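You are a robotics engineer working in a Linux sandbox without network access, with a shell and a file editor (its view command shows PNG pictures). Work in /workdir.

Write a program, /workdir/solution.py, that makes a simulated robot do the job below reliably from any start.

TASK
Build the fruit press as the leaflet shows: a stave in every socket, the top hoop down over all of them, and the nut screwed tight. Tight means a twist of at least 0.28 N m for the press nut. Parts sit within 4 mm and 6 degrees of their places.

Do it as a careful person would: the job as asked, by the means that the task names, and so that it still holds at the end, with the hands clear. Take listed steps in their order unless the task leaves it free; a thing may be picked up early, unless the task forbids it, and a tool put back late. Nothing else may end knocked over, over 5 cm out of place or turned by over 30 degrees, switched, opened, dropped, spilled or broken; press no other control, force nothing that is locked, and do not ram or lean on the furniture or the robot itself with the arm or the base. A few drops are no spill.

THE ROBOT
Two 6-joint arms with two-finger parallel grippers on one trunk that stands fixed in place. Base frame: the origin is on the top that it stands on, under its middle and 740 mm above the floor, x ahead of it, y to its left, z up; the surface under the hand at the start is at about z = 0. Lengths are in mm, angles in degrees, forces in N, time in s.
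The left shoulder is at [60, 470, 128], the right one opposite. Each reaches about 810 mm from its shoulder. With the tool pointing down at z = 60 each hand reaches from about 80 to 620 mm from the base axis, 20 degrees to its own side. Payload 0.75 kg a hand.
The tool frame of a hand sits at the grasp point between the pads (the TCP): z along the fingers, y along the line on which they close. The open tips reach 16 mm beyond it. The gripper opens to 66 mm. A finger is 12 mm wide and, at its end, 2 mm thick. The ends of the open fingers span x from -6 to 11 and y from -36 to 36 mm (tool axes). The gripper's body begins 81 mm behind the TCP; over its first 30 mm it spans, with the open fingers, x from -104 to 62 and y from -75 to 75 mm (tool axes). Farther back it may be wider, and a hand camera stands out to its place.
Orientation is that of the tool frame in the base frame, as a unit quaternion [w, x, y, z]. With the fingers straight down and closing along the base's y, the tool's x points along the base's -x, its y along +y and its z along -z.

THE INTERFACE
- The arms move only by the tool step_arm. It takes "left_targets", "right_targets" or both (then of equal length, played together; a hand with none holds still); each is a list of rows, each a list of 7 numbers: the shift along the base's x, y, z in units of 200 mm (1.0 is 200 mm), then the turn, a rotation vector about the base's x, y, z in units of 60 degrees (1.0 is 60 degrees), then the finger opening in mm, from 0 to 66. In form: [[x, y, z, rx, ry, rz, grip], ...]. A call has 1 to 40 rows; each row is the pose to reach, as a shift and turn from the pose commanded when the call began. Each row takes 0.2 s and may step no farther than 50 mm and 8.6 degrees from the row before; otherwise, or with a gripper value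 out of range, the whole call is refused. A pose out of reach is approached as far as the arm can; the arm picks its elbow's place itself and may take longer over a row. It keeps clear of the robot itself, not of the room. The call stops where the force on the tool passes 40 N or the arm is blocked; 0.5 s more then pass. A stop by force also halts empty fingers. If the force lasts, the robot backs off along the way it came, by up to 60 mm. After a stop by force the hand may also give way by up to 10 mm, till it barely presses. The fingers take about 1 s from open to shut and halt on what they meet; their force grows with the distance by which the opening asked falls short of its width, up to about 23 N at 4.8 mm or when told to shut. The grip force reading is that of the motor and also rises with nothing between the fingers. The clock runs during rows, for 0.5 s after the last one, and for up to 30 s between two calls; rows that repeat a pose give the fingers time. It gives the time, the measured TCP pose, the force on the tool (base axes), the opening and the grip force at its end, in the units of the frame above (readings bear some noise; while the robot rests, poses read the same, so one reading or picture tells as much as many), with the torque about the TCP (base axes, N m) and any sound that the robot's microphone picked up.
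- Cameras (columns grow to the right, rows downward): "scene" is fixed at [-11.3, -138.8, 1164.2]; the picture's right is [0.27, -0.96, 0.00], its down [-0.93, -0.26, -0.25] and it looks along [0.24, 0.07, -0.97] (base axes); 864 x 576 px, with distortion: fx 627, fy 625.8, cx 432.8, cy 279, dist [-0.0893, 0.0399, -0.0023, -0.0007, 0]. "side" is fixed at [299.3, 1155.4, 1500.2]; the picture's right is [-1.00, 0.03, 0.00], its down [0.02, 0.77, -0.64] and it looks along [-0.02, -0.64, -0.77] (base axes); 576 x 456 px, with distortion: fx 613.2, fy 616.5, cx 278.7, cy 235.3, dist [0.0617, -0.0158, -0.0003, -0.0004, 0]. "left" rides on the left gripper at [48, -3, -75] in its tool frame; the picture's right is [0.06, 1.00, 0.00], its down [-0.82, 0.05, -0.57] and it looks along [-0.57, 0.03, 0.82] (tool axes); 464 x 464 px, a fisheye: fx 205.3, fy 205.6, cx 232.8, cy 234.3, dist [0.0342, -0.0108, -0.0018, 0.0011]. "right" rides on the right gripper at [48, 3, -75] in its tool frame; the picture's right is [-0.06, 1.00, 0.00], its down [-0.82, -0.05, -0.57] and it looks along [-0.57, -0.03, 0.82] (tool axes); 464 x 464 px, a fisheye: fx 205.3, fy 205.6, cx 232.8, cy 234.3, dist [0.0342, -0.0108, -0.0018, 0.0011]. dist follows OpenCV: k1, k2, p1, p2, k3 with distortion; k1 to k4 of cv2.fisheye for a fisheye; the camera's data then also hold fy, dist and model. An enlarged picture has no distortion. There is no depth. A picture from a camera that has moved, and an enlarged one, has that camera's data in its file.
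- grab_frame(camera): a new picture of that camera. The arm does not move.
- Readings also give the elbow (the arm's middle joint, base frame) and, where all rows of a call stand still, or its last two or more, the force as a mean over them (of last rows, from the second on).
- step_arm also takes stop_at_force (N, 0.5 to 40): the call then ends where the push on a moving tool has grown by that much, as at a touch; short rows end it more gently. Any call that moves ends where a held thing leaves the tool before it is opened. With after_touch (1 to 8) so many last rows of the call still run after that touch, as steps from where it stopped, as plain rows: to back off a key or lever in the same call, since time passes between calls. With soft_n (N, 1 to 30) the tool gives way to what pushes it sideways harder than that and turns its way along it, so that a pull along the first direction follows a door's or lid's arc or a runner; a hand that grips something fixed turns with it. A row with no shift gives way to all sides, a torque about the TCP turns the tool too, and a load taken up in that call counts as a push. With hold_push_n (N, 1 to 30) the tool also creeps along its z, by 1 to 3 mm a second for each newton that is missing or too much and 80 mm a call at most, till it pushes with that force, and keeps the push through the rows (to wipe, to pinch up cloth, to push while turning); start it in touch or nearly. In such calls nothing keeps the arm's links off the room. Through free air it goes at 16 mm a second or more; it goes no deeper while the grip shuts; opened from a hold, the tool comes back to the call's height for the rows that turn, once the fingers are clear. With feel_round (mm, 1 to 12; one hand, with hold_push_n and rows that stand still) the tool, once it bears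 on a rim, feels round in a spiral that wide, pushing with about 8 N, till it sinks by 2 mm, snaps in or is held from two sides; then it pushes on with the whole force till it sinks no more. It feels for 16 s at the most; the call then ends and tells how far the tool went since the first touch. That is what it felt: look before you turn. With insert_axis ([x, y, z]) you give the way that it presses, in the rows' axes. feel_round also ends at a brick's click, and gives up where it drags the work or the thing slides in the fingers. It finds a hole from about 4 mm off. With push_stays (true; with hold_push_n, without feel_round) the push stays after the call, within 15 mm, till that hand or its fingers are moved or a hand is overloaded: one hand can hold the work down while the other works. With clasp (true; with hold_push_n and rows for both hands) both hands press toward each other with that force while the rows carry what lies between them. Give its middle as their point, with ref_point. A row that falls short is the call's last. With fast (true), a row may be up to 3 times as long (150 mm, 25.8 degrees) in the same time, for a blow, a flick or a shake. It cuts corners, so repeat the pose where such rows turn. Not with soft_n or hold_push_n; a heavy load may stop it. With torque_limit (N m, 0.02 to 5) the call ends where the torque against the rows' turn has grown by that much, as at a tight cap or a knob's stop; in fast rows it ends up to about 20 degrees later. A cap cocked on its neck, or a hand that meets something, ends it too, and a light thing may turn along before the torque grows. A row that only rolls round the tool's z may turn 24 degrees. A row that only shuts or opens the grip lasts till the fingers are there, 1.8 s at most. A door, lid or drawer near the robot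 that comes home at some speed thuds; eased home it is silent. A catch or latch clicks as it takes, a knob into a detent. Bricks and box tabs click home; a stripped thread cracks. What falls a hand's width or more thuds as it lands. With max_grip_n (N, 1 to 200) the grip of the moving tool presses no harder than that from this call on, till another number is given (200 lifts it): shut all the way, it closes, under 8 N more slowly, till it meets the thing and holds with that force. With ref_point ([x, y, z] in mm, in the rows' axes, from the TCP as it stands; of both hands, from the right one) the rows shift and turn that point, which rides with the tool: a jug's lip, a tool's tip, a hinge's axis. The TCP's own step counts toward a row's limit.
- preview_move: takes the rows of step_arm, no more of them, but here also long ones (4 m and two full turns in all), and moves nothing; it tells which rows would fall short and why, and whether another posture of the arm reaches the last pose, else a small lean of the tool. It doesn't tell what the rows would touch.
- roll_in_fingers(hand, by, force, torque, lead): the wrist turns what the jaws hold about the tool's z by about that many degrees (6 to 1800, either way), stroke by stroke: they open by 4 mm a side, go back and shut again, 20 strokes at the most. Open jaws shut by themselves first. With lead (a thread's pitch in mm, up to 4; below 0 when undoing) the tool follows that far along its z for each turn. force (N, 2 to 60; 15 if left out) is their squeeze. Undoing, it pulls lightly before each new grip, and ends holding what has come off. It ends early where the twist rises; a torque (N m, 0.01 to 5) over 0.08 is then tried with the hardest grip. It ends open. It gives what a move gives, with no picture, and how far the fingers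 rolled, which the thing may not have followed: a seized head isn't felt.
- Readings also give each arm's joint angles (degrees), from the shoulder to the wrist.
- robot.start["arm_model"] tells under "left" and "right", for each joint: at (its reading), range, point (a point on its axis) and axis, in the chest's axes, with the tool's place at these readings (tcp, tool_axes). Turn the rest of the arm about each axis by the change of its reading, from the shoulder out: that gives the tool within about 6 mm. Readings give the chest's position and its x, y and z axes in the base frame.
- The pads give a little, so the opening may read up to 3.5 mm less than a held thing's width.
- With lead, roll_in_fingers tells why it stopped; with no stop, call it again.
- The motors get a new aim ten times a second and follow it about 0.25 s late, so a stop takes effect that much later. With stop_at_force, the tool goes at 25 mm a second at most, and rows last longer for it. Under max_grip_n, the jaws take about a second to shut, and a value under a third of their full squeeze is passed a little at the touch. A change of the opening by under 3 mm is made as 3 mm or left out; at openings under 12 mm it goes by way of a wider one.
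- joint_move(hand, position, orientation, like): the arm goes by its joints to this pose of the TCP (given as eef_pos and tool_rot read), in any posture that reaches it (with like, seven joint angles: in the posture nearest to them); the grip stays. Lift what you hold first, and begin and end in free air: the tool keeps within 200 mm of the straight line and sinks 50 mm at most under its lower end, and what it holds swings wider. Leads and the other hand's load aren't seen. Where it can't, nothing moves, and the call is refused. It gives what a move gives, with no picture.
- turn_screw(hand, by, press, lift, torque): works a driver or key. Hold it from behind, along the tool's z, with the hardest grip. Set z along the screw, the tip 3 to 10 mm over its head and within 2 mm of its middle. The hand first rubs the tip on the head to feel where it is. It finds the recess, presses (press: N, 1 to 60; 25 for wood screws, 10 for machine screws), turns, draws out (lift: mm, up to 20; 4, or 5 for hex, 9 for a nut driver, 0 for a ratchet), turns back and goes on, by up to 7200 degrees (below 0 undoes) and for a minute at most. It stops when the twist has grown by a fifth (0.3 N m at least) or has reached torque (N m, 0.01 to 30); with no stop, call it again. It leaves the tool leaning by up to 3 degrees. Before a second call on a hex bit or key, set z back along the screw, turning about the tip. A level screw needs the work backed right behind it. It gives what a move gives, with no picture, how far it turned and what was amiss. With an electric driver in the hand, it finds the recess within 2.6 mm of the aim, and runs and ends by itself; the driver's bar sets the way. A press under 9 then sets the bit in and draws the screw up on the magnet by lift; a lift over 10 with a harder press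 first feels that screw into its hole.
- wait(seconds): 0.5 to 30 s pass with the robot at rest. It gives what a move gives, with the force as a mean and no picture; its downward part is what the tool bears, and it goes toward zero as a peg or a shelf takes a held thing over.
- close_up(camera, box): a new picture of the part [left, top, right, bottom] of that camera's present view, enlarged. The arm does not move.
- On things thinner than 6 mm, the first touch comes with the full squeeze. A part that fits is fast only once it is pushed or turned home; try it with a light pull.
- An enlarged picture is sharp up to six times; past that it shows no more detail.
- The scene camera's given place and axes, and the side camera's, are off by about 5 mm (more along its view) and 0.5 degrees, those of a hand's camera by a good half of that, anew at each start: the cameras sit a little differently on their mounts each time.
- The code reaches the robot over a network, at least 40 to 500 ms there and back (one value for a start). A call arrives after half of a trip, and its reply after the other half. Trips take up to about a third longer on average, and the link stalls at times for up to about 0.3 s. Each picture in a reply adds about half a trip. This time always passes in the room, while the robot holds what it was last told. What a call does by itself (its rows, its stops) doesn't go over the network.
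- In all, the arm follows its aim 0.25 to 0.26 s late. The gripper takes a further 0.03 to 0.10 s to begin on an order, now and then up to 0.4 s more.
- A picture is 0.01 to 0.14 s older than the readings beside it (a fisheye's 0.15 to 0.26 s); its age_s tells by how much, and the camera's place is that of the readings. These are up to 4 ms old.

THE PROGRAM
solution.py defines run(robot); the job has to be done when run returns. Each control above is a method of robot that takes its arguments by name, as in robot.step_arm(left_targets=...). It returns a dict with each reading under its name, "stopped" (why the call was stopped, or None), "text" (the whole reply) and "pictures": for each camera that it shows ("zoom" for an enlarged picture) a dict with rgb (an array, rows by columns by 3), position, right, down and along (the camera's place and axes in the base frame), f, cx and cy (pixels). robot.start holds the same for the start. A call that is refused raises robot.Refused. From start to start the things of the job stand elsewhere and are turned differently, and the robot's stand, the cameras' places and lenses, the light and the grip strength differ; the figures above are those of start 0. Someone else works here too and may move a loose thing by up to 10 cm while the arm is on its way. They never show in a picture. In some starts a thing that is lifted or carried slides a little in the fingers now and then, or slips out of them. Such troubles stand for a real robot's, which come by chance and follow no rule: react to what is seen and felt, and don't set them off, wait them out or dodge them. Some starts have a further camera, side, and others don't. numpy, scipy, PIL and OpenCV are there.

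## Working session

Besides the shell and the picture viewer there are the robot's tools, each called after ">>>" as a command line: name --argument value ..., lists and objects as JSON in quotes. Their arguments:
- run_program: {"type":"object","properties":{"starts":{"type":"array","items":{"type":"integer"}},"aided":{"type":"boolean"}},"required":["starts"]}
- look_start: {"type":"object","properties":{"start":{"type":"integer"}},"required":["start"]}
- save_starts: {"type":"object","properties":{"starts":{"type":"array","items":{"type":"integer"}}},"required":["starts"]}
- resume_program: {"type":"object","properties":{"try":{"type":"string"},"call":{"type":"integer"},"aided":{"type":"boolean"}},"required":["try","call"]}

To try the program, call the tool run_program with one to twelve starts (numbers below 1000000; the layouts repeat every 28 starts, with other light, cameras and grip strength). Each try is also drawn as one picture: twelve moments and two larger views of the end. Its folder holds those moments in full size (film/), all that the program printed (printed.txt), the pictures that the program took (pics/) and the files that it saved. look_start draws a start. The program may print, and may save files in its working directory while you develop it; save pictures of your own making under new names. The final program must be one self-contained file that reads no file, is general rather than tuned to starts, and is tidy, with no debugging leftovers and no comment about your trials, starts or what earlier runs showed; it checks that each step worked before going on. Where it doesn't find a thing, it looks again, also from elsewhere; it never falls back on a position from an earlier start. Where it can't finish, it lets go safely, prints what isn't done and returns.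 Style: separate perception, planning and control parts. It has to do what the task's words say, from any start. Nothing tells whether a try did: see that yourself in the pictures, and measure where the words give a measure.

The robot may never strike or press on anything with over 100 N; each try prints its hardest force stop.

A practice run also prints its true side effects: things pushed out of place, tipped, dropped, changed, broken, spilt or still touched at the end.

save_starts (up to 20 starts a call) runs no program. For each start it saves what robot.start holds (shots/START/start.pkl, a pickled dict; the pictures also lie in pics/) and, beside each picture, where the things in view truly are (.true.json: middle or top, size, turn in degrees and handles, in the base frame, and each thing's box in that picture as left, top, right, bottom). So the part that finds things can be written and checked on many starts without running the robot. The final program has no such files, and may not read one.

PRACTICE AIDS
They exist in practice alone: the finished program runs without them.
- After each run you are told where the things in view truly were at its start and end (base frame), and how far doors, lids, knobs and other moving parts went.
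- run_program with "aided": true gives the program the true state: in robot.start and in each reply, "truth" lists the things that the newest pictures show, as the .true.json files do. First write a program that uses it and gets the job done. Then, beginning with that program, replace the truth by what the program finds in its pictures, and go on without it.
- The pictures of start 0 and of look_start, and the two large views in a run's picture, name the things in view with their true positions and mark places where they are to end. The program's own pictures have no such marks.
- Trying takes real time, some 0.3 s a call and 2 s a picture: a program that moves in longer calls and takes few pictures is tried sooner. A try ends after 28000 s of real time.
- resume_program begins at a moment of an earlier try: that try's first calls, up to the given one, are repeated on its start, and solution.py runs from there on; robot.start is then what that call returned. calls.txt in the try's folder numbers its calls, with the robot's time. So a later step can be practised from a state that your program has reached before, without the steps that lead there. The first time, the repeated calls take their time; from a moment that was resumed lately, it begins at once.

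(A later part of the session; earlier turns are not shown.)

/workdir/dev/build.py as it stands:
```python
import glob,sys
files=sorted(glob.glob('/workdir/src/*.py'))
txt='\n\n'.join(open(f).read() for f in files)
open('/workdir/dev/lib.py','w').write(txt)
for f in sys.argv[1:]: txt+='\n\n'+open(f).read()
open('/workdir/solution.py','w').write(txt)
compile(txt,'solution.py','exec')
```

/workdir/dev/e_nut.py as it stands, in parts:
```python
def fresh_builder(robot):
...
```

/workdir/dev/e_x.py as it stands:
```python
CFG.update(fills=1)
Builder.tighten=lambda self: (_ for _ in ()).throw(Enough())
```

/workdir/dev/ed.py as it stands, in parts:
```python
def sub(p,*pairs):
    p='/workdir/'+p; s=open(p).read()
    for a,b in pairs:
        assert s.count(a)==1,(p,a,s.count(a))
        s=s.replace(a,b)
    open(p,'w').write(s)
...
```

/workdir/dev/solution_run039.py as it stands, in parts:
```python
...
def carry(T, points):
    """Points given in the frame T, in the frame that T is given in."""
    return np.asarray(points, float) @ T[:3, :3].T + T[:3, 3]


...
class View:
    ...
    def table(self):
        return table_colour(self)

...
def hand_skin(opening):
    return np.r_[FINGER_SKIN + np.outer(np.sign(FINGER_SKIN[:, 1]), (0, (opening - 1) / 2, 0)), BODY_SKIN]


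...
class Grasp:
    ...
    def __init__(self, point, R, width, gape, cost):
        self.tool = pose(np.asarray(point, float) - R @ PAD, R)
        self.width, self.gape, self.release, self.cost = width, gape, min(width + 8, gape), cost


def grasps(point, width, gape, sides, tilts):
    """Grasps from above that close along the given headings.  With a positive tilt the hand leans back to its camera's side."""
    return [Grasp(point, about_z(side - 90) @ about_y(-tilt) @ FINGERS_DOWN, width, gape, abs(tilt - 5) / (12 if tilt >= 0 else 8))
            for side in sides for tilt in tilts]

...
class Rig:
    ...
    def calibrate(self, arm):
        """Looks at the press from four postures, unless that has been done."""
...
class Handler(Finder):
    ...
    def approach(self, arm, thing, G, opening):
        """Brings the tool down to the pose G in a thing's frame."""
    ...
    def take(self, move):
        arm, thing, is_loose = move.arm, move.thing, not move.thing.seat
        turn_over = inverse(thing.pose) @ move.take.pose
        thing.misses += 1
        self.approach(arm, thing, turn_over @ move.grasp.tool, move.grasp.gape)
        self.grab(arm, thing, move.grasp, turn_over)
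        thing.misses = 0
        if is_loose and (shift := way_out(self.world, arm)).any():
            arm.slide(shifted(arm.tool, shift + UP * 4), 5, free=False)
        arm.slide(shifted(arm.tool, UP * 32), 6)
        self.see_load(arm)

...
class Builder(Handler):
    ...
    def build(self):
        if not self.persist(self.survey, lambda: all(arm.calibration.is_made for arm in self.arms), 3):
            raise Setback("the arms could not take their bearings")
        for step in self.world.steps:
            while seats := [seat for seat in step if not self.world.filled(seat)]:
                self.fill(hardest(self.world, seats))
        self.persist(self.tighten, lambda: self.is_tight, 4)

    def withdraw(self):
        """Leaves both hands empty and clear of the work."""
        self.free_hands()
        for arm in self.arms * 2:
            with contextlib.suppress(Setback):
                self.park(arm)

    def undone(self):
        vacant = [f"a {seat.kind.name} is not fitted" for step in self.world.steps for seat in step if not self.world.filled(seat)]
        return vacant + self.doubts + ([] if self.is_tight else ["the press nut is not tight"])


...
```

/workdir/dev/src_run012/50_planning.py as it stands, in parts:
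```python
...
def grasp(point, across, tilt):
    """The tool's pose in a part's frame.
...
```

```bash
cd /workdir; grep -v "^    #" runs/040_start858195/log.txt | sed -n '20,200p' | cut -c1-230
```

```text
stave [ 327.9 -124.2   42.4] True
stave [369.9 -69.8  42. ] True
stave [ 358.6 -103.4   41. ] True
   #1 suspects press nut at [304. 257.  42.] [(0.85, [314, 241, 18], 53), (0.85, [314, 242, 18], 53)] 33.1s
  go l [-69.2 371.9 217. ] lean 25.0 w60.1 c484 t1136 +1 
  grip l [-69.  372.1 216.7] lean 24.9 w65.9 c485 t1137 +1 
   #6 suspects press nut at [313.8 241.3  18.3] [(0.87, [301, 261, 8], 49), (0.67, [290, 255, 26], 46), (0.67, [306, 272, 52], 65), (0.55, [304, 271, 36], 93)] 37.5s
   #10 SECOND press nut 0.69 at [297.4 263.7  11.2] lean 154
  go l [-68.2 373.3 217.1] lean 24.9 w65.9 c493 t1183 +1 
  grip l [-67.7 373.6 217.2] lean 24.9 w65.9 c494 t1184 +1 
   #13 suspects press nut at [314.  241.6  17.6] [(0.89, [301, 260, 7], 49), (0.65, [287, 257, 35], 55), (0.6, [279, 242, 31], 53), (0.53, [331, 257, 15], 65)] 35.4s
   #17 SECOND press nut 0.73 at [301.1 261.3   8.4] lean 50
  go l [-174.7  537.9  272. ] lean 4.2 w65.9 c502 t1231 +1 
   #18 candidates press nut [(-47, 217, 108), (-56, 166, 157)] 1.7s
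   #19 suspects press nut at [-47.4 216.9  -0.8] [(0.68, [9, 189, 101], 100), (0.61, [-59, 178, 75], 73), (0.6, [-50, 231, -6], 109), (0.58, [-18, 132, 183], 81), (0.55, [-4, 121, 153], 100)] 50.5s
  go l [-354.7  365.8  300.5] lean 31.4 w65.9 c511 t1291 +1 
  grip l [-354.9  365.8  300.8] lean 31.4 w65.9 c512 t1292 +1 
   #27 suspects press nut at [  9.2 188.8 101.1] [(0.63, [42, 73, 66], 122), (0.51, [-67, 113, 101], 45)] 31.0s
   #31 SECOND press nut 0.52 at [61.5 63.1 42.9] lean 84
  go l [-335.9  332.   275.8] lean 24.9 w65.9 c520 t1332 +1 
  grip l [-335.9  332.2  275.7] lean 24.9 w65.9 c521 t1333 +1 
   #34 suspects press nut at [-58.6 178.3  75. ] [(0.6, [43, 91, 54], 91)] 25.5s
   #37 SECOND press nut 0.60 at [42.6 91.4 53.6] lean 91
  go l [-176.4  539.4  273. ] lean 4.0 w65.9 c528 t1371 +1 
  go r [-285.5  215.3  170.7] lean 32.3 w60.3 c529 t1379 +1 
  grip r [-285.4  215.2  171.2] lean 32.2 w65.9 c530 t1380 +1 
   #40 suspects press nut at [-50.4 231.4  -6.2] [(0.74, [26, 301, 59], 53), (0.67, [11, 320, 68], 160), (0.63, [-12, 295, 90], 79)] 37.5s
   #44 SECOND press nut 0.64 at [-11.  388.9  27.5] lean 156
  grip l [-178.5  538.8  271.7] lean 4.0 w44.1 c538 t1424 +1 
  grip l [-178.5  539.3  271.8] lean 4.1 w65.9 c540 t1426 +1 
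  go r [-176.2 -401.9  275.5] lean 3.6 w65.9 c541 t1434 +1 
  go l [-32.6  43.4 252.2] lean 15.1 w65.9 c542 t1440 +1 
  go l [-73.4  49.9 251.3] lean 23.4 w65.9 c544 t1447 +1 
  go l [-60.  125.8 250.5] lean 35.0 w65.9 c546 t1453 +1 
  go l [ 15.1  67.7 248.6] lean 18.8 w65.9 c548 t1459 +1 
  grip r [-177.4 -402.2  275. ] lean 3.6 w44.1 c550 t1462 +1 
  grip r [-177.9 -402.   275.9] lean 3.6 w65.9 c552 t1463 +1 
  go l [-174.4  543.2  276.1] lean 6.9 w65.9 c553 t1470 +1 
  go r [-29.8 -45.  249.4] lean 15.0 w65.9 c554 t1474 +1 
  go r [ -7.5 -85.7 251.6] lean 23.0 w65.9 c556 t1480 +1 
  go r [ -73.6 -118.7  250.4] lean 34.7 w65.9 c558 t1486 +1 
  go r [-61.7 -18.5 252.6] lean 19.5 w65.9 c560 t1492 +1 
CHECKPOINT call 561
SWAP press nut left pinch 31 cost 6.6 (2.3s)
  go r [-174.9 -404.   281.5] lean 4.7 w65.9 c562 t1502 +1 
      force [ 4.3 -0.6  6.3] lowest 28.6 q [-15.8  33.9  93.4 -42.1 100.6  95.4] lag [-0.1  0.1 -0.4  0.2  0.1 -0.3] 
  go l [ 33.9 319.9  63.5] lean 60.7 w65.9 c563 t1509 +1 
      force [ 7.8 -2.4 -1.1] lowest 37.2 q [-15.8  34.   93.5 -42.1 100.7  95.5] lag [-0.2  1.3 -0.1  0.3 -0.  -0.1] 
  grip l [ 33.6 319.9  63.3] lean 60.8 w38.0 c564 t1510 +1 
SETBACK the press nut has moved c566 persist/advance/take/approach/close_in
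  go l [-173.6  544.   276. ] lean 6.4 w38.0 c567 t1519 +1 
   #81 suspects press nut at [314.2 239.4  21.4] [(0.87, [314, 242, 17], 53)] 14.6s
  go l [-69.5 371.  218.6] lean 25.1 w38.0 c573 t1538 +1 
  grip l [-69.3 370.7 218.5] lean 25.2 w65.9 c574 t1539 +1 
   #85 SECOND press nut 0.88 at [317.2 245.9  28.5] lean 52
CHECKPOINT call 576
MOVE press nut left grasp 6 cost 9.3 drop 0  from [324.9 240.3  21.1] to [  0.   0. 179.] (0.1s)
      force [ 0.  -1.4  6.3] lowest 36.0 q [-71.8  -3.5 141.5  63.8  52.3 149.1] lag [ 0.2 -0.1 -0.3 -0.3  0.2  0.1] 
  go l [-39.4 316.4  72.1] lean 45.8 w65.9 c578 t1553 +2 
      force [-0.5 -2.4 -1.5] lowest 37.4 q [-71.8  -3.4 141.5  63.7  52.1 149.4] lag [ 0.2  0.8 -0.  -0.4 -0.1  0.3] 
  grip l [-39.9 316.2  71.4] lean 45.7 w60.1 c579 t1554 +1 
      force [-0.1 -3.8  6.7] lowest 12.7 q [-67.5   1.6 142.2  71.6  46.1 142.1] lag [-0.1  0.2 -0.3 -0.3  0.1  0.3] 
  slide l [-22.9 314.   46.6] lean 45.2 w60.1 c581 t1556 +1 [-0.1 -0.1  0.5  0.8  1.8  0.8]
      force [-19.9  12.   22.7] lowest 2.9 q [-65.2   4.1 142.1  76.3  43.9 139.2] lag [-0.9 -0.8  0.4 -0.7  0.3  1. ] 
  slide l [-12.4 313.8  36.6] lean 45.4 w59.6 c582 t1558 +1 [-0.1  0.1  1.2  4.7  2.3 -3.2]
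    ! step_arm stopped in row 2 (left hand): the force on the tool passed its limit at 44 N (the readings are from after the stop); the commanded pose is now the measured one | left joints allow a turn about the tool's z of: [30.0
      force [ 1.3  3.4 -0.2] lowest 2.9 q [-65.    4.2 142.2  77.4  43.7 138.1] lag [-1.4 -1.2  0.4 -1.6  1.   1.7] stopped in row 2 (left hand): the force on the tool passed its limit at 44 N (the readings are from after the stop
SETBACK the left arm was stopped: stopped in row 2 (left hand): the force on the tool passed its limit at 44 N (the readings are from after the stop); the commanded pose is now the measured one c584 close_in/trim/follow/follow/fol
  go l [-176.4  543.9  275. ] lean 6.3 w60.1 c587 t1574 +3 
   #88 suspects press nut at [314.6 243.1  23.9] [(0.86, [314, 242, 17], 53), (0.54, [246, 172, 197], 74)] 23.0s
  go l [-65.7 374.8 216.2] lean 24.7 w60.1 c593 t1602 +1 
  grip l [-64.8 375.4 215.7] lean 24.6 w65.9 c594 t1603 +1 
   #92 SECOND press nut 0.89 at [317.2 245.6  27.9] lean 52
CHECKPOINT call 596
MOVE press nut left grasp 6 cost 11.5 drop 0  from [324.8 240.1  20.5] to [  0.   0. 179.] (2.3s)
      force [-0.2 -2.1  7.8] lowest 34.9 q [-71.   -3.4 141.3  63.2  52.  150.1] lag [ 0.1 -0.3 -0.3 -0.9  0.1  0.7] 
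  go l [-37.5 318.7  71. ] lean 45.3 w65.9 c598 t1619 +2 
      force [ 0.3  2.5 -0.5] lowest 36.9 q [-71.1  -3.3 141.4  63.6  52.  149.7] lag [-0.2  0.5  0.2 -0.2  0.1 -0.2] 
  grip l [-37.6 318.4  70.9] lean 45.5 w60.1 c599 t1620 +1 
      force [-1.1 -3.1  6.8] lowest 13.6 q [-67.7   1.4 142.2  71.3  46.3 142.2] lag [-0.4 -0.2 -0.3 -1.   0.2  0.4] 
  slide l [-23.5 314.2  47.4] lean 45.2 w60.1 c601 t1622 +1 [-0.  -0.1  0.2  1.3  1.3  0.1]
      force [-21.   11.8  19.3] lowest 3.0 q [-65.3   4.2 142.   76.   44.4 139.1] lag [-1.2 -0.9  0.7 -1.6  0.8  1.1] 
  slide l [-11.8 314.6  36.7] lean 45.6 w59.6 c602 t1624 +1 [-0.3  0.3  0.6  4.   1.1 -3.2]
    ! step_arm stopped in row 2 (left hand): the force on the tool passed its limit at 48 N (the readings are from after the stop); the commanded pose is now the measured one | left joints allow a turn about the tool's z of: [30.0
      force [2.2 3.  0.4] lowest 2.9 q [-65.    4.4 141.9  77.2  44.  138.7] lag [-1.7 -1.3  0.7 -1.9  1.3  1.8] stopped in row 2 (left hand): the force on the tool passed its limit at 48 N (the readings are from after the stop); 
SETBACK the left arm was stopped: stopped in row 2 (left hand): the force on the tool passed its limit at 48 N (the readings are from after the stop); the commanded pose is now the measured one c604 close_in/trim/follow/follow/fol
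  go l [-173.3  545.6  278.3] lean 6.9 w60.1 c607 t1640 +3 
   #95 suspects press nut at [314.6 243.2  24. ] [(0.87, [314, 242, 17], 53), (0.38, [303, 209, 49], 73)] 21.5s
  go l [-66.1 373.2 215. ] lean 24.7 w60.1 c613 t1666 +1 
  grip l [-65.4 374.2 214.5] lean 24.6 w65.9 c614 t1667 +1 
   #99 SECOND press nut 0.88 at [317.2 245.7  28.1] lean 52
CHECKPOINT call 616
SHOVE press nut left gape 0.0 from [324.8 240.1  20.7] by [-66.7   6.3   0. ] (10.7s)
  go l [ 52.7 321.   78.6] lean 28.1 w65.9 c617 t1684 +1 
  grip l [ 52.8 321.5  78.3] lean 28.1 w5.2 c618 t1685 +1 
      force [ 4.2 -1.   5.7] lowest 31.1 q [-30.5  28.3  89.9 -13.   88.9   7.9] lag [-0.  -0.2  0.2  0.4 -0.1 -0.1] 
  slide l [ 43.3 310.8  46.3] lean 28.2 w0.0 c620 t1687 +1 [-0.2  0.2  0.2  2.2  0.7  0.4]
      force [ 2.9 -2.7  6.1] lowest 11.8 q [-30.7  30.7  90.1 -13.7  86.6   8.1] lag [ 0.1  0.3 -0.4  0.1  0.4 -0.1] 
  slide l [ 43.7 306.3  27. ] lean 28.6 w0.0 c621 t1689 +1 [ 0.  -0.2 -0.2 -0.7  1.4  0.2]
      force [ 2.7 -2.   7.1] lowest 8.3 q [-30.7  31.   90.4 -13.   86.2   8.2] lag [ 0.   0.2 -0.1 -0.1  0.1 -0. ] 
      force [16.3 -9.6 -4.8] lowest 9.9 q [-30.8  30.8  90.5 -13.6  86.3   8.1] lag [ 0.   2.3  0.   0.3  0.2 -0.2] 
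  trim l [ 42.2 307.3  25. ] lean 28.7 w0.0 c624 t1691 +2 [-0.3 -0.1 -0.   1.  -0.4  0.4]
      force [-3.7  1.7 -3.1] lowest 10.2 q [-30.7  30.7  90.5 -13.5  86.3   8.1] lag [0.1 1.2 0.3 0.1 0.1 0.1] 
  grip l [ 42.6 307.8  25.3] lean 28.6 w0.0 c625 t1692 +1 
      force [15.  -9.1 -4.6] lowest 8.5 q [-34.8  21.9 106.7 -15.7  78.8   6.3] lag [ 0.1  2.3 -0.1  0.3  0.2 -0. ] 
  slide l [-24.8 314.1  23.6] lean 28.9 w0.0 c626 t1697 +1 [-0.2 -0.2 -0.2  0.4 -0.6  1.4]
      force [ 3.5 -1.9  0.7] lowest 8.6 q [-34.8  21.9 106.8 -15.7  78.7   6.3] lag [-0.   1.   0.3  0.   0.1  0.1] 
  grip l [-25.  314.   23.7] lean 28.9 w0.0 c627 t1698 +1 
      force [-15.9   8.5  -0.1] lowest 17.7 q [-30.8  30.2  89.8 -13.2  87.7   7.6] lag [-0.   0.3  0.3  0.2  0.4 -0.2] 
  slide l [ 43.2 308.4  32.9] lean 28.7 w0.0 c628 t1700 +1 [-0.5  0.   0.1 -1.  -1.2  0.1]
  slide l [ 50.7 319.8  79.6] lean 28.5 w0.0 c629 t1702 +1 [-0.1  0.2  0.5 -0.6 -0.5  1.5]
CHECKPOINT call 629
  go l [-172.1  541.3  276.7] lean 6.8 w0.0 c630 t1707 +1 
   #102 suspects press nut at [314.1 243.   23.4] [(0.8, [242, 252, 14], 91), (0.79, [240, 251, 17], 91)] 29.2s
  go l [-128.9  394.8  215.5] lean 25.1 w0.0 c636 t1742 +1 
  grip l [-127.3  396.4  215.3] lean 25.0 w59.6 c637 t1743 +1 
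   #107 SECOND press nut 0.86 at [245.  256.9  22.5] lean 90
SWAP press nut left pinch 30 cost 4.1 (5.6s)
  go l [-56.6 335.6  88.2] lean 19.7 w65.9 c640 t1758 +1 
  grip l [-56.5 335.4  88.3] lean 19.8 w38.0 c641 t1759 +1 
      force [2.3 0.1 7.9] lowest 42.9 q [-33.1  -1.8 130.1 -25.6  58.5 -66.9] lag [ 0.  -0.2 -0.3  0.5  0.6 -0.6] 
  slide l [-64.4 327.9  58.8] lean 21.1 w38.0 c643 t1761 +1 [-0.3 -0.2  0.4  2.   1.3 -1.3]
      force [ 2.2 -0.4  6.9] lowest 20.9 q [-32.2   1.4 131.9 -27.6  54.  -63.8] lag [-0.2  0.  -0.3 -0.1  0.2 -0.1] 
  slide l [-61.4 329.1  36.8] lean 21.5 w38.0 c644 t1763 +1 [ 0.2 -0.1 -0.4 -1.3  0.2  0.5]
      force [0.2 0.4 5.3] lowest 19.0 q [-32.6   1.7 131.9 -27.3  54.  -63.9] lag [-0.1 -0.  -0.3  0.2  0.2 -0.1] 
  trim l [-62.9 329.   34.9] lean 21.3 w38.0 c646 t1764 +1 [0.4 0.2 0.3 0.9 0.6 0.4]
      force [-2.9 -0.3 -0.6] lowest 18.8 q [-32.5   1.8 131.9 -27.4  54.  -63.7] lag [-0.   0.9  0.2  0.   0.1  0. ] 
  grip l [-62.6 329.3  34.5] lean 21.3 w21.8 c647 t1766 +1 
  slide l [-60.5 315.3  48.7] lean 90.6 w21.6 c648 t1768 +1 [ 0.1 -0.1  0.3  0.3 -0.3  1.8]
  see_load l [-60.1 315.4  49.1] lean 90.7 w21.6 c649 t1768 +1 [ 0.4 -0.2 -0.1  1.2 -0.6 -0. ]
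  grip r [-177.4 -404.1  279.5] lean 4.5 w60.1 c650 t1771 +1 
  go l [ 46.5  66.7 399.3] lean 65.0 w21.6 c652 t1783 +2 
  see_load l [ 46.2  67.1 399.3] lean 65.4 w21.6 c653 t1783 +1 [ 0.1 -0.1 -0.1  1.3 -0.7  0. ]
  go r [ 21.    3.6 428.5] lean 65.5 w60.1 c654 t1788 +1 
  slide r [ 33.5  23.9 417.2] lean 65.1 w60.1 c656 t1790 +1 [-0.1 -0.  -0.1  0.1 -1.5  0.8]
  slide r [ 41.3  38.3 410.6] lean 65.1 w60.1 c657 t1792 +1 [-0.1 -0.  -0.1 -0.3  0.8 -1. ]
  trim r [ 41.1  39.8 409.4] lean 64.8 w60.1 c660 t1794 +2 [ 0.5 -0.2  0.2 -0.   0.5 -0.4]
  grip r [ 41.6  39.6 409.4] lean 64.8 w30.2 c661 t1795 +1 
  grip l [ 29.2  66.1 410.9] lean 63.1 w29.6 c662 t1796 +1 
  slide l [ 16.1  80.6 422.9] lean 63.5 w29.6 c663 t1798 +1 [ 0.3  0.3  0.2 -1.  -3.4 -3. ]
  slide l [-11.4 105.4 442.3] lean 63.8 w29.6 c664 t1800 +1 [ 0.2  0.1 -0.  -0.4 -2.4 -1.6]
  slide r [ 34.1  28.7 412.7] lean 64.9 w30.2 c665 t1802 +1 [ 0.5  0.2  0.1 -2.   0.1  3.2]
  see_load r [ 33.1  28.2 412.1] lean 64.7 w30.2 c666 t1802 +1 [-0.3 -0.  -0.   0.5 -0.4  0.4]
  grip r [ 33.2  28.6 411.9] lean 64.5 w30.2 c667 t1804 +1 
  go l [-175.5  544.2  278.1] lean 6.7 w29.6 c668 t1812 +1 
      force [2.9 0.1 4.3] lowest 31.3 q [ -1.7  13.9 108.1   0.4  57.6  -0.9] lag [ 0.2  0.1  0.2 -0.1  0.1  0.1] 
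  go r [ 125.7 -414.1   23.1] lean 0.7 w30.2 c669 t1818 +1 
      force [ 2.2 -1.5 15.6] lowest 9.6 q [ -1.5  16.3 109.5   1.   53.    0.4] lag [-0.1 -0.5 -0.  -0.5  0.4 -0. ] 
  slide r [ 128.7 -410.5    1.3] lean 0.4 w29.8 c670 t1820 +1 [ 0.   0.4  0.6 -0.9 -0.9 -4.3]
      force [10.4 -0.6 -2.6] lowest 8.1 q [ -1.4  16.5 109.6   1.   52.8   0.8] lag [ 0.1  1.4  0.8 -0.2 -0.2  0.2] 
  grip r [ 132.3 -410.    24.2] lean 0.6 w40.3 c671 t1821 +1 
      force [-1.4 -0.4 -9.3] lowest 34.5 q [ -1.4  13.9 107.4   1.   57.1   0.5] lag [-0.3  2.4  0.7 -0.2  0.1 -0.1] 
  slide r [ 136.  -410.3   50.7] lean 1.0 w40.3 c672 t1823 +1 [ 0.   0.4 -0.2 -3.7  0.4 -2.5]
CHECKPOINT call 673
MOVE press nut right grasp 4 cost 1.7 drop 0  from [ 440.6 -478.7    2. ] to [  0.   0. 179.] (0.3s)
  go r [ 127.9 -409.5   75.7] lean 9.9 w40.3 c674 t1828 +1 
  grip r [ 127.7 -409.4   75.3] lean 10.0 w60.5 c675 t1829 +1 
      force [ 3.4 -0.5  5.7] lowest 32.1 q [ -3.8   8.7 116.1   7.2  45.7 -28.7] lag [-0.4 -0.4  0.2  0.2  0.4 -0.5] 
  slide r [ 128.  -410.6   49.4] lean 9.9 w60.5 c677 t1831 +1 [ 0.  -0.1 -0.6  1.7  0.4 -1.2]
      force [ 1.6 -1.3  6.2] lowest 9.4 q [ -3.4  11.7 117.2   7.2  41.7 -27.4] lag [-0.1  0.   0.  -0.7  0.2  0.2] 
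  slide r [ 129.8 -409.1   26.7] lean 9.7 w60.5 c678 t1833 +1 [ 0.1 -0.2  0.6 -0.1 -1.1  1.5]
  trim r [ 129.9 -409.2   27.2] lean 9.7 w60.5 c679 t1833 +0 [ 0.2 -0.1  0.7 -0.7 -0.8 -0.2]
      force [-10.    0.2   0.2] lowest 9.4 q [ -3.4  11.7 117.1   7.1  41.8 -27. ] lag [ 0.   1.   0.7 -0.2  0.1  0.2] 
  grip r [ 129.6 -409.3   26.6] lean 9.7 w31.5 c680 t1835 +1 
      force [ -0.6  -0.1 -11.9] lowest 41.7 q [ -3.4   8.2 114.6   6.   47.6 -25.4] lag [ 0.   2.2  0.8 -0.4  0.   0.5] 
  slide r [ 129.5 -411.8   34.4] lean 0.4 w31.5 c681 t1837 +1 [ 0.3  0.2  0.5 -2.1  1.6 -0.4]
  see_load r [ 129.9 -411.5   34.9] lean 0.1 w31.5 c682 t1837 +1 [-0.5  0.3 -0.9  0.6 -0.1 -0.1]
  go r [-46.8  26.3 214.9] lean 0.0 w31.5 c683 t1846 +1 
  see_load r [-46.3  26.3 215.4] lean 0.3 w31.5 c684 t1846 +1 [-0.3  0.2 -1.   0.7 -0.1 -0.2]
  slide r [  0.8  -1.5 203. ] lean 0.9 w31.5 c686 t1849 +1 [ 0.6 -0.6  0.3 -0.9  1.4  5.1]
  slide r [ -0.1  -0.4 198.5] lean 0.7 w31.5 c687 t1850 +1 [ 0.3  0.1 -0.1 -0.3 -0.4  0. ]
  trim r [ -0.6  -2.1 196.2] lean 0.8 w31.5 c692 t1855 +5 [0.5 0.4 0.2 0.2 1.4 2.3]
  peck=True r [ -2.2  -0.9 181.1] lean 1.7 w31.5 c693 t1857 +7 
  slide r [ -2.5  -0.6 179.7] lean 0.3 w31.5 c694 t1858 +1 [ 0.2 -0.1 -0.1  2.4  0.6 -2.2]
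  grip r [ -1.1   1.6 204.1] lean 9.7 w40.3 c695 t1859 +1 
  slide r [ -0.1   2.9 230. ] lean 10.0 w40.3 c696 t1861 +1 [-0.2  0.3 -0.  -1.  -1.3 -1.8]
  MISFIT press nut 0.46 [-0.1 -0.1 59.7 -1.8 -0.4  0.8]
  go r [-175.8 -403.3  282.7] lean 4.9 w40.3 c698 t1870 +1 
END calls 698 clock 1870 cpu 441
```

```bash
cd /workdir/dev; python3 - <<'E'
from ed import *
sub('src/52_moves.py',('''        self.width, self.gape, self.release, self.cost = width, gape, min(width + 8, gape), cost
''','''        self.width, self.gape, self.release, self.cost = width, gape, min(width + 8, gape), cost

    def gape_at(self, T):
        """The opening for the tool pose T: a smaller one where the fingers close aslant and the lower would meet the table."""
        slope, dip = abs(T[2, 1]), 6 - carry(T, hand_skin(self.gape))[:, 2].min()
        return min(self.gape, max(self.gape - 2 * dip / slope, self.width + 10)) if slope > 0.3 else self.gape
'''))
sub('src/70_job.py',('''        self.approach(arm, thing, turn_over @ move.grasp.tool, move.grasp.gape)
''','''        self.approach(arm, thing, turn_over @ move.grasp.tool, move.grasp.gape_at(move.take.pose @ move.grasp.tool))
'''))
E
cd /workdir; python3 dev/build.py; diff solution.py dev/solution_run039.py
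cat > dev/e_nut2.py <<'E'
def experiment(robot):
    b=fresh_builder(robot)
    for arm in b.arms: b.calibrate(arm)
    try: b.build()
    except Setback as s: print('Stopped',s)
    except Enough: pass
    b.withdraw(); print(b.undone())
E
python3 dev/build.py dev/hooks.py dev/e_nut.py dev/e_nut2.py dev/e_x.py
```

```text
1387,1391d1386
<     def gape_at(self, T):
<         """The opening for the tool pose T: a smaller one where the fingers close aslant and the lower would meet the table."""
<         slope, dip = abs(T[2, 1]), 6 - carry(T, hand_skin(self.gape))[:, 2].min()
<         return min(self.gape, max(self.gape - 2 * dip / slope, self.width + 10)) if slope > 0.3 else self.gape
< 
2417c2412
<         self.approach(arm, thing, turn_over @ move.grasp.tool, move.grasp.gape_at(move.take.pose @ move.grasp.tool))
---
>         self.approach(arm, thing, turn_over @ move.grasp.tool, move.grasp.gape)
```

>>> resume_program --try "039_start858195" --call 561

```text
start 858195: the program ran to its end; ended at 1277 s after 85 calls; force stops 0; side effects: none; picture: runs/041_start858195/film.png
truly, at the start (base frame, mm): strainer disc middle [252.0, -217.0, 8.0], turned 11.0 degrees; lower hoop middle [438.0, 337.0, 10.0], turned 84.0 degrees; top hoop middle [368.0, -394.0, 10.0], turned -155.0 degrees; oak stave middle [120.0, 79.0, 61.0], turned 5.0 degrees; oak stave middle [165.0, 83.0, 61.0], turned 5.0 degrees; oak stave middle [210.0, 87.0, 61.0], turned 5.0 degrees; oak stave middle [255.0, 90.0, 61.0], turned 5.0 degrees; oak stave middle [300.0, 94.0, 61.0], turned 5.0 degrees; oak stave middle [229.0, 186.0, 61.0], turned 1.0 degrees; oak stave middle [274.0, 187.0, 61.0], turned 1.0 degrees; oak stave middle [319.0, 188.0, 61.0],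 turned 1.0 degrees; oak stave middle [364.0, 189.0, 61.0], turned 1.0 degrees; oak stave middle [409.0, 190.0, 61.0], turned 1.0 degrees; press plate middle [408.0, -220.0, 13.0], turned 93.0 degrees; press block middle [123.0, -140.0, 20.0], turned 70.0 degrees; press block middle [102.0, -298.0, 20.0], turned 38.0 degrees
truly, at the end (base frame, mm): lower hoop middle [309.0, -69.0, 72.0], turned 97.0 degrees; top hoop middle [310.0, -70.0, 144.0], turned -96.0 degrees; oak stave middle [328.0, -15.0, 95.0], turned -108.0 degrees; oak stave middle [357.0, -35.0, 95.0], turned 36.0 degrees; oak stave middle [328.0, -125.0, 95.0], turned -72.0 degrees; oak stave middle [368.0, -70.0, 95.0], turned 0.0 degrees; oak stave middle [357.0, -103.0, 95.0], turned -36.0 degrees; oak stave middle [293.0, -125.0, 95.0], turned -108.0 degrees; oak stave middle [292.0, -15.0, 95.0], turned 109.0 degrees; oak stave middle [252.0, -70.0, 95.0], turned 0.0 degrees; oak stave middle [263.0, -36.0, 95.0], turned -36.0 degrees; oak stave middle [263.0, -105.0, 95.0], turned 36.0 degrees; press plate middle [310.0, -69.0, 68.0], turned 127.0 degrees; press block middle [311.0, -69.0, 100.0], turned 91.0 degrees; press block middle [311.0, -69.0, 139.0], turned 1.0 degrees; thrust washer middle [310.0, -71.0, 163.0], turned 135.0 degrees
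['the press nut is not tight']
```

```bash
cd /workdir; grep -v "^    #" runs/041_start858195/log.txt | sed -n '/^MOVE/,$p' | cut -c1-200; python3 dev/build.py; md5sum solution.py; tail -3 solution.py; python3 -c "
import random; r=random.SystemRandom(); s=[]; seen=set()
old={n%28 for n in (860796,628631,610102,747989,900590,181668,858195,30967,962907,855657,793270,132654)}; print(sorted(old))
while len(s)<12:
    n=r.randrange(1000,10**6)
    if n%28 not in old|seen: s.append(n); seen.add(n%28)
print(s,sorted(seen))"
```

```text
MOVE press nut left grasp 6 cost 9.7 drop 0  from [324.9 240.2  20.9] to [  0.   0. 179.] (0.1s)
      force [ 1.1 -2.2  8.4] lowest 36.4 q [-71.4  -3.4 141.5  64.7  51.9 149.3] lag [ 0.  -0.1 -0.2 -0.3  0.4 -0. ] 
  go l [-40.3 315.1  72.6] lean 46.1 w65.9 c513 t1205 +2 
      force [ 1.3  0.4 -2.5] lowest 41.9 q [-71.5  -3.4 141.5  64.7  51.8 149.5] lag [ 0.1  0.9  0.2 -0.4  0.   0.4] 
  grip l [-40.9 314.1  72.4] lean 46.1 w50.0 c514 t1206 +1 
      force [-1.1 -2.6  6.4] lowest 16.7 q [-67.9   1.5 142.3  71.4  46.2 141.8] lag [-0.3  0.  -0.2 -0.3  0.3  0. ] 
  slide l [-27.6 313.   46.9] lean 45.2 w50.0 c516 t1208 +1 [0.2 0.  0.4 1.7 2.4 0.1]
      force [-7.2  9.2  6.3] lowest 2.9 q [-64.6   5.  141.9  76.6  43.8 138. ] lag [-0.3 -0.   0.8 -0.1  0.4 -0.3] 
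  slide l [-12.4 315.1  33.2] lean 45.3 w50.0 c517 t1210 +1 [ 0.2  0.1  0.   0.9  0.4 -0.1]
      force [-20.5   9.5  16. ] lowest 3.0 q [-64.2   4.9 141.8  76.7  43.2 138.9] lag [-0.8 -0.1  0.7 -0.9  0.8  0.6] 
      force [-19.7   9.   16.5] lowest 3.0 q [-64.2   4.9 141.8  76.7  43.1 138.9] lag [-0.7 -0.3  0.7 -1.2  0.7  1.3] 
      force [-8.6  7.6  9.9] lowest 2.9 q [-63.9   5.2 141.8  78.   43.2 137.1] lag [-0.5 -0.4  0.7 -0.4 -0.5  0.3] 
      force [-9.2  7.9  9.8] lowest 3.0 q [-63.9   5.2 141.7  78.   43.3 137.1] lag [-0.5 -0.4  0.6  0.1 -0.4 -0.5] 
      force [-6.6  8.2  5.7] lowest 2.9 q [-63.9   5.3 141.5  77.5  43.3 137.7] lag [-0.4 -0.3  0.4  0.1 -0.4 -0.1] 
  trim l [ -8.6 313.9  33.1] lean 45.4 w49.8 c523 t1215 +5 [ 0.5  0.1  0.1 -0.9  1.2 -0.7]
      force [-1.3  2.1 -0.1] lowest 8.1 q [-63.7   5.5 141.5  77.5  43.3 137.6] lag [-0.2  1.   0.3 -0.2  0.   0.1] 
  grip l [ -8.2 314.9  31.8] lean 45.3 w31.5 c524 t1216 +1 
      force [  1.9   1.1 -12.8] lowest 38.9 q [-63.6  -0.3 139.7  69.1  45.6 148.4] lag [ 0.1  2.1  0.5 -0.3 -0.2 -0.1] 
  slide l [  9.  307.9  47.1] lean 52.6 w31.5 c525 t1219 +1 [-0.  -0.1 -0.6 -1.  -1.   1.2]
  see_load l [  8.6 307.1  48.3] lean 52.5 w31.5 c526 t1219 +1 [-0.6  0.1 -0.2  0.2 -0.1 -0.9]
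  go l [ 24.5  15.5 214.2] lean 0.8 w31.5 c528 t1233 +2 
  see_load l [ 24.   15.9 214.4] lean 0.9 w31.5 c529 t1233 +1 [-0.6 -0.  -0.2  0.3 -0.1 -0.9]
  slide l [  0.2  -0.3 208.9] lean 0.3 w31.5 c531 t1236 +1 [ 0.2  0.3  0.2 -0.2  0.3 -0.9]
  slide l [ -0.    1.  199.4] lean 0.8 w31.5 c532 t1237 +1 [ 0.1  0.2  0.  -0.3 -0.3 -0.8]
  trim l [  0.   -0.4 199. ] lean 1.2 w31.5 c537 t1242 +5 [ 0.6  0.2  0.1 -0.3  1.1 -0.4]
  peck=False l [  0.4  -1.9 192.4] lean 0.7 w31.5 c538 t1244 +7 
  slide l [  0.6  -1.2 201.1] lean 0.6 w31.5 c539 t1246 +1 [-0.1 -0.1 -0.  -0.2 -0.7  1.3]
  see_load l [ -0.3  -0.3 200.9] lean 1.7 w31.5 c540 t1246 +1 [-0.6 -2.2  0.   0.5 -0.  -1. ]
  slide l [  1.2   2.2 198.1] lean 0.7 w31.5 c541 t1247 +1 [-0.1  0.2 -0.  -0.2 -1.5  0.5]
  trim l [  1.2   0.9 198. ] lean 0.9 w31.5 c545 t1251 +4 [ 0.3 -0.  -0.2 -0.2 -0.2  0.6]
  peck=False l [  2.1   0.5 191.8] lean 0.4 w31.5 c546 t1253 +6 
  slide l [  1.2   0.7 198.1] lean 0.1 w31.5 c547 t1254 +1 [-0.3 -0.2  0.   0.9 -0.2  3.7]
  see_load l [  1.    0.7 198.1] lean 0.7 w31.5 c548 t1254 +1 [-0.5 -3.   0.   0.6 -0.  -1. ]
  slide l [ -3.3   1.2 197.6] lean 0.4 w31.5 c549 t1256 +1 [-0.2 -0.1  0.3  2.4  0.6  0.9]
  trim l [ -2.4   0.8 198.2] lean 1.0 w31.5 c554 t1261 +5 [ 0.   0.5 -0.4  1.5  1.   0.4]
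  peck=True l [ -0.1   0.5 181.6] lean 0.7 w31.5 c555 t1263 +7 
  slide l [  0.1   1.4 178.1] lean 0.4 w31.5 c556 t1264 +1 [ 0.1  0.4 -0.1 -0.1 -1.5 -0.6]
  grip l [ -2.2   4.2 196.7] lean 33.2 w40.3 c557 t1265 +1 
  slide l [ -1.9   4.6 221. ] lean 33.3 w40.3 c558 t1267 +1 [ 0.   0.2 -0.  -0.2 -0.4 -0.2]
  MISFIT press nut 0.28 [  0.1   0.  -60.   -0.5   1.    0.5]
  go l [-180.3  537.5  276.4] lean 7.5 w40.3 c560 t1277 +1 
END calls 560 clock 1277 cpu 45
d55031d0c06105075e192c7a290476ba  solution.py
    finally:
        builder.withdraw()
    print("\n".join(f"Not done: {item}" for item in builder.undone()) or "The press is built and its nut is tight.")
[2, 3, 4, 5, 10, 15, 18, 20, 23, 25, 26, 27]
[985955, 435833, 930485, 705950, 252560, 788403, 605201, 377138, 523532, 606845, 232688, 501532] [0, 1, 6, 7, 8, 9, 13, 14, 16, 17, 19, 24]
```

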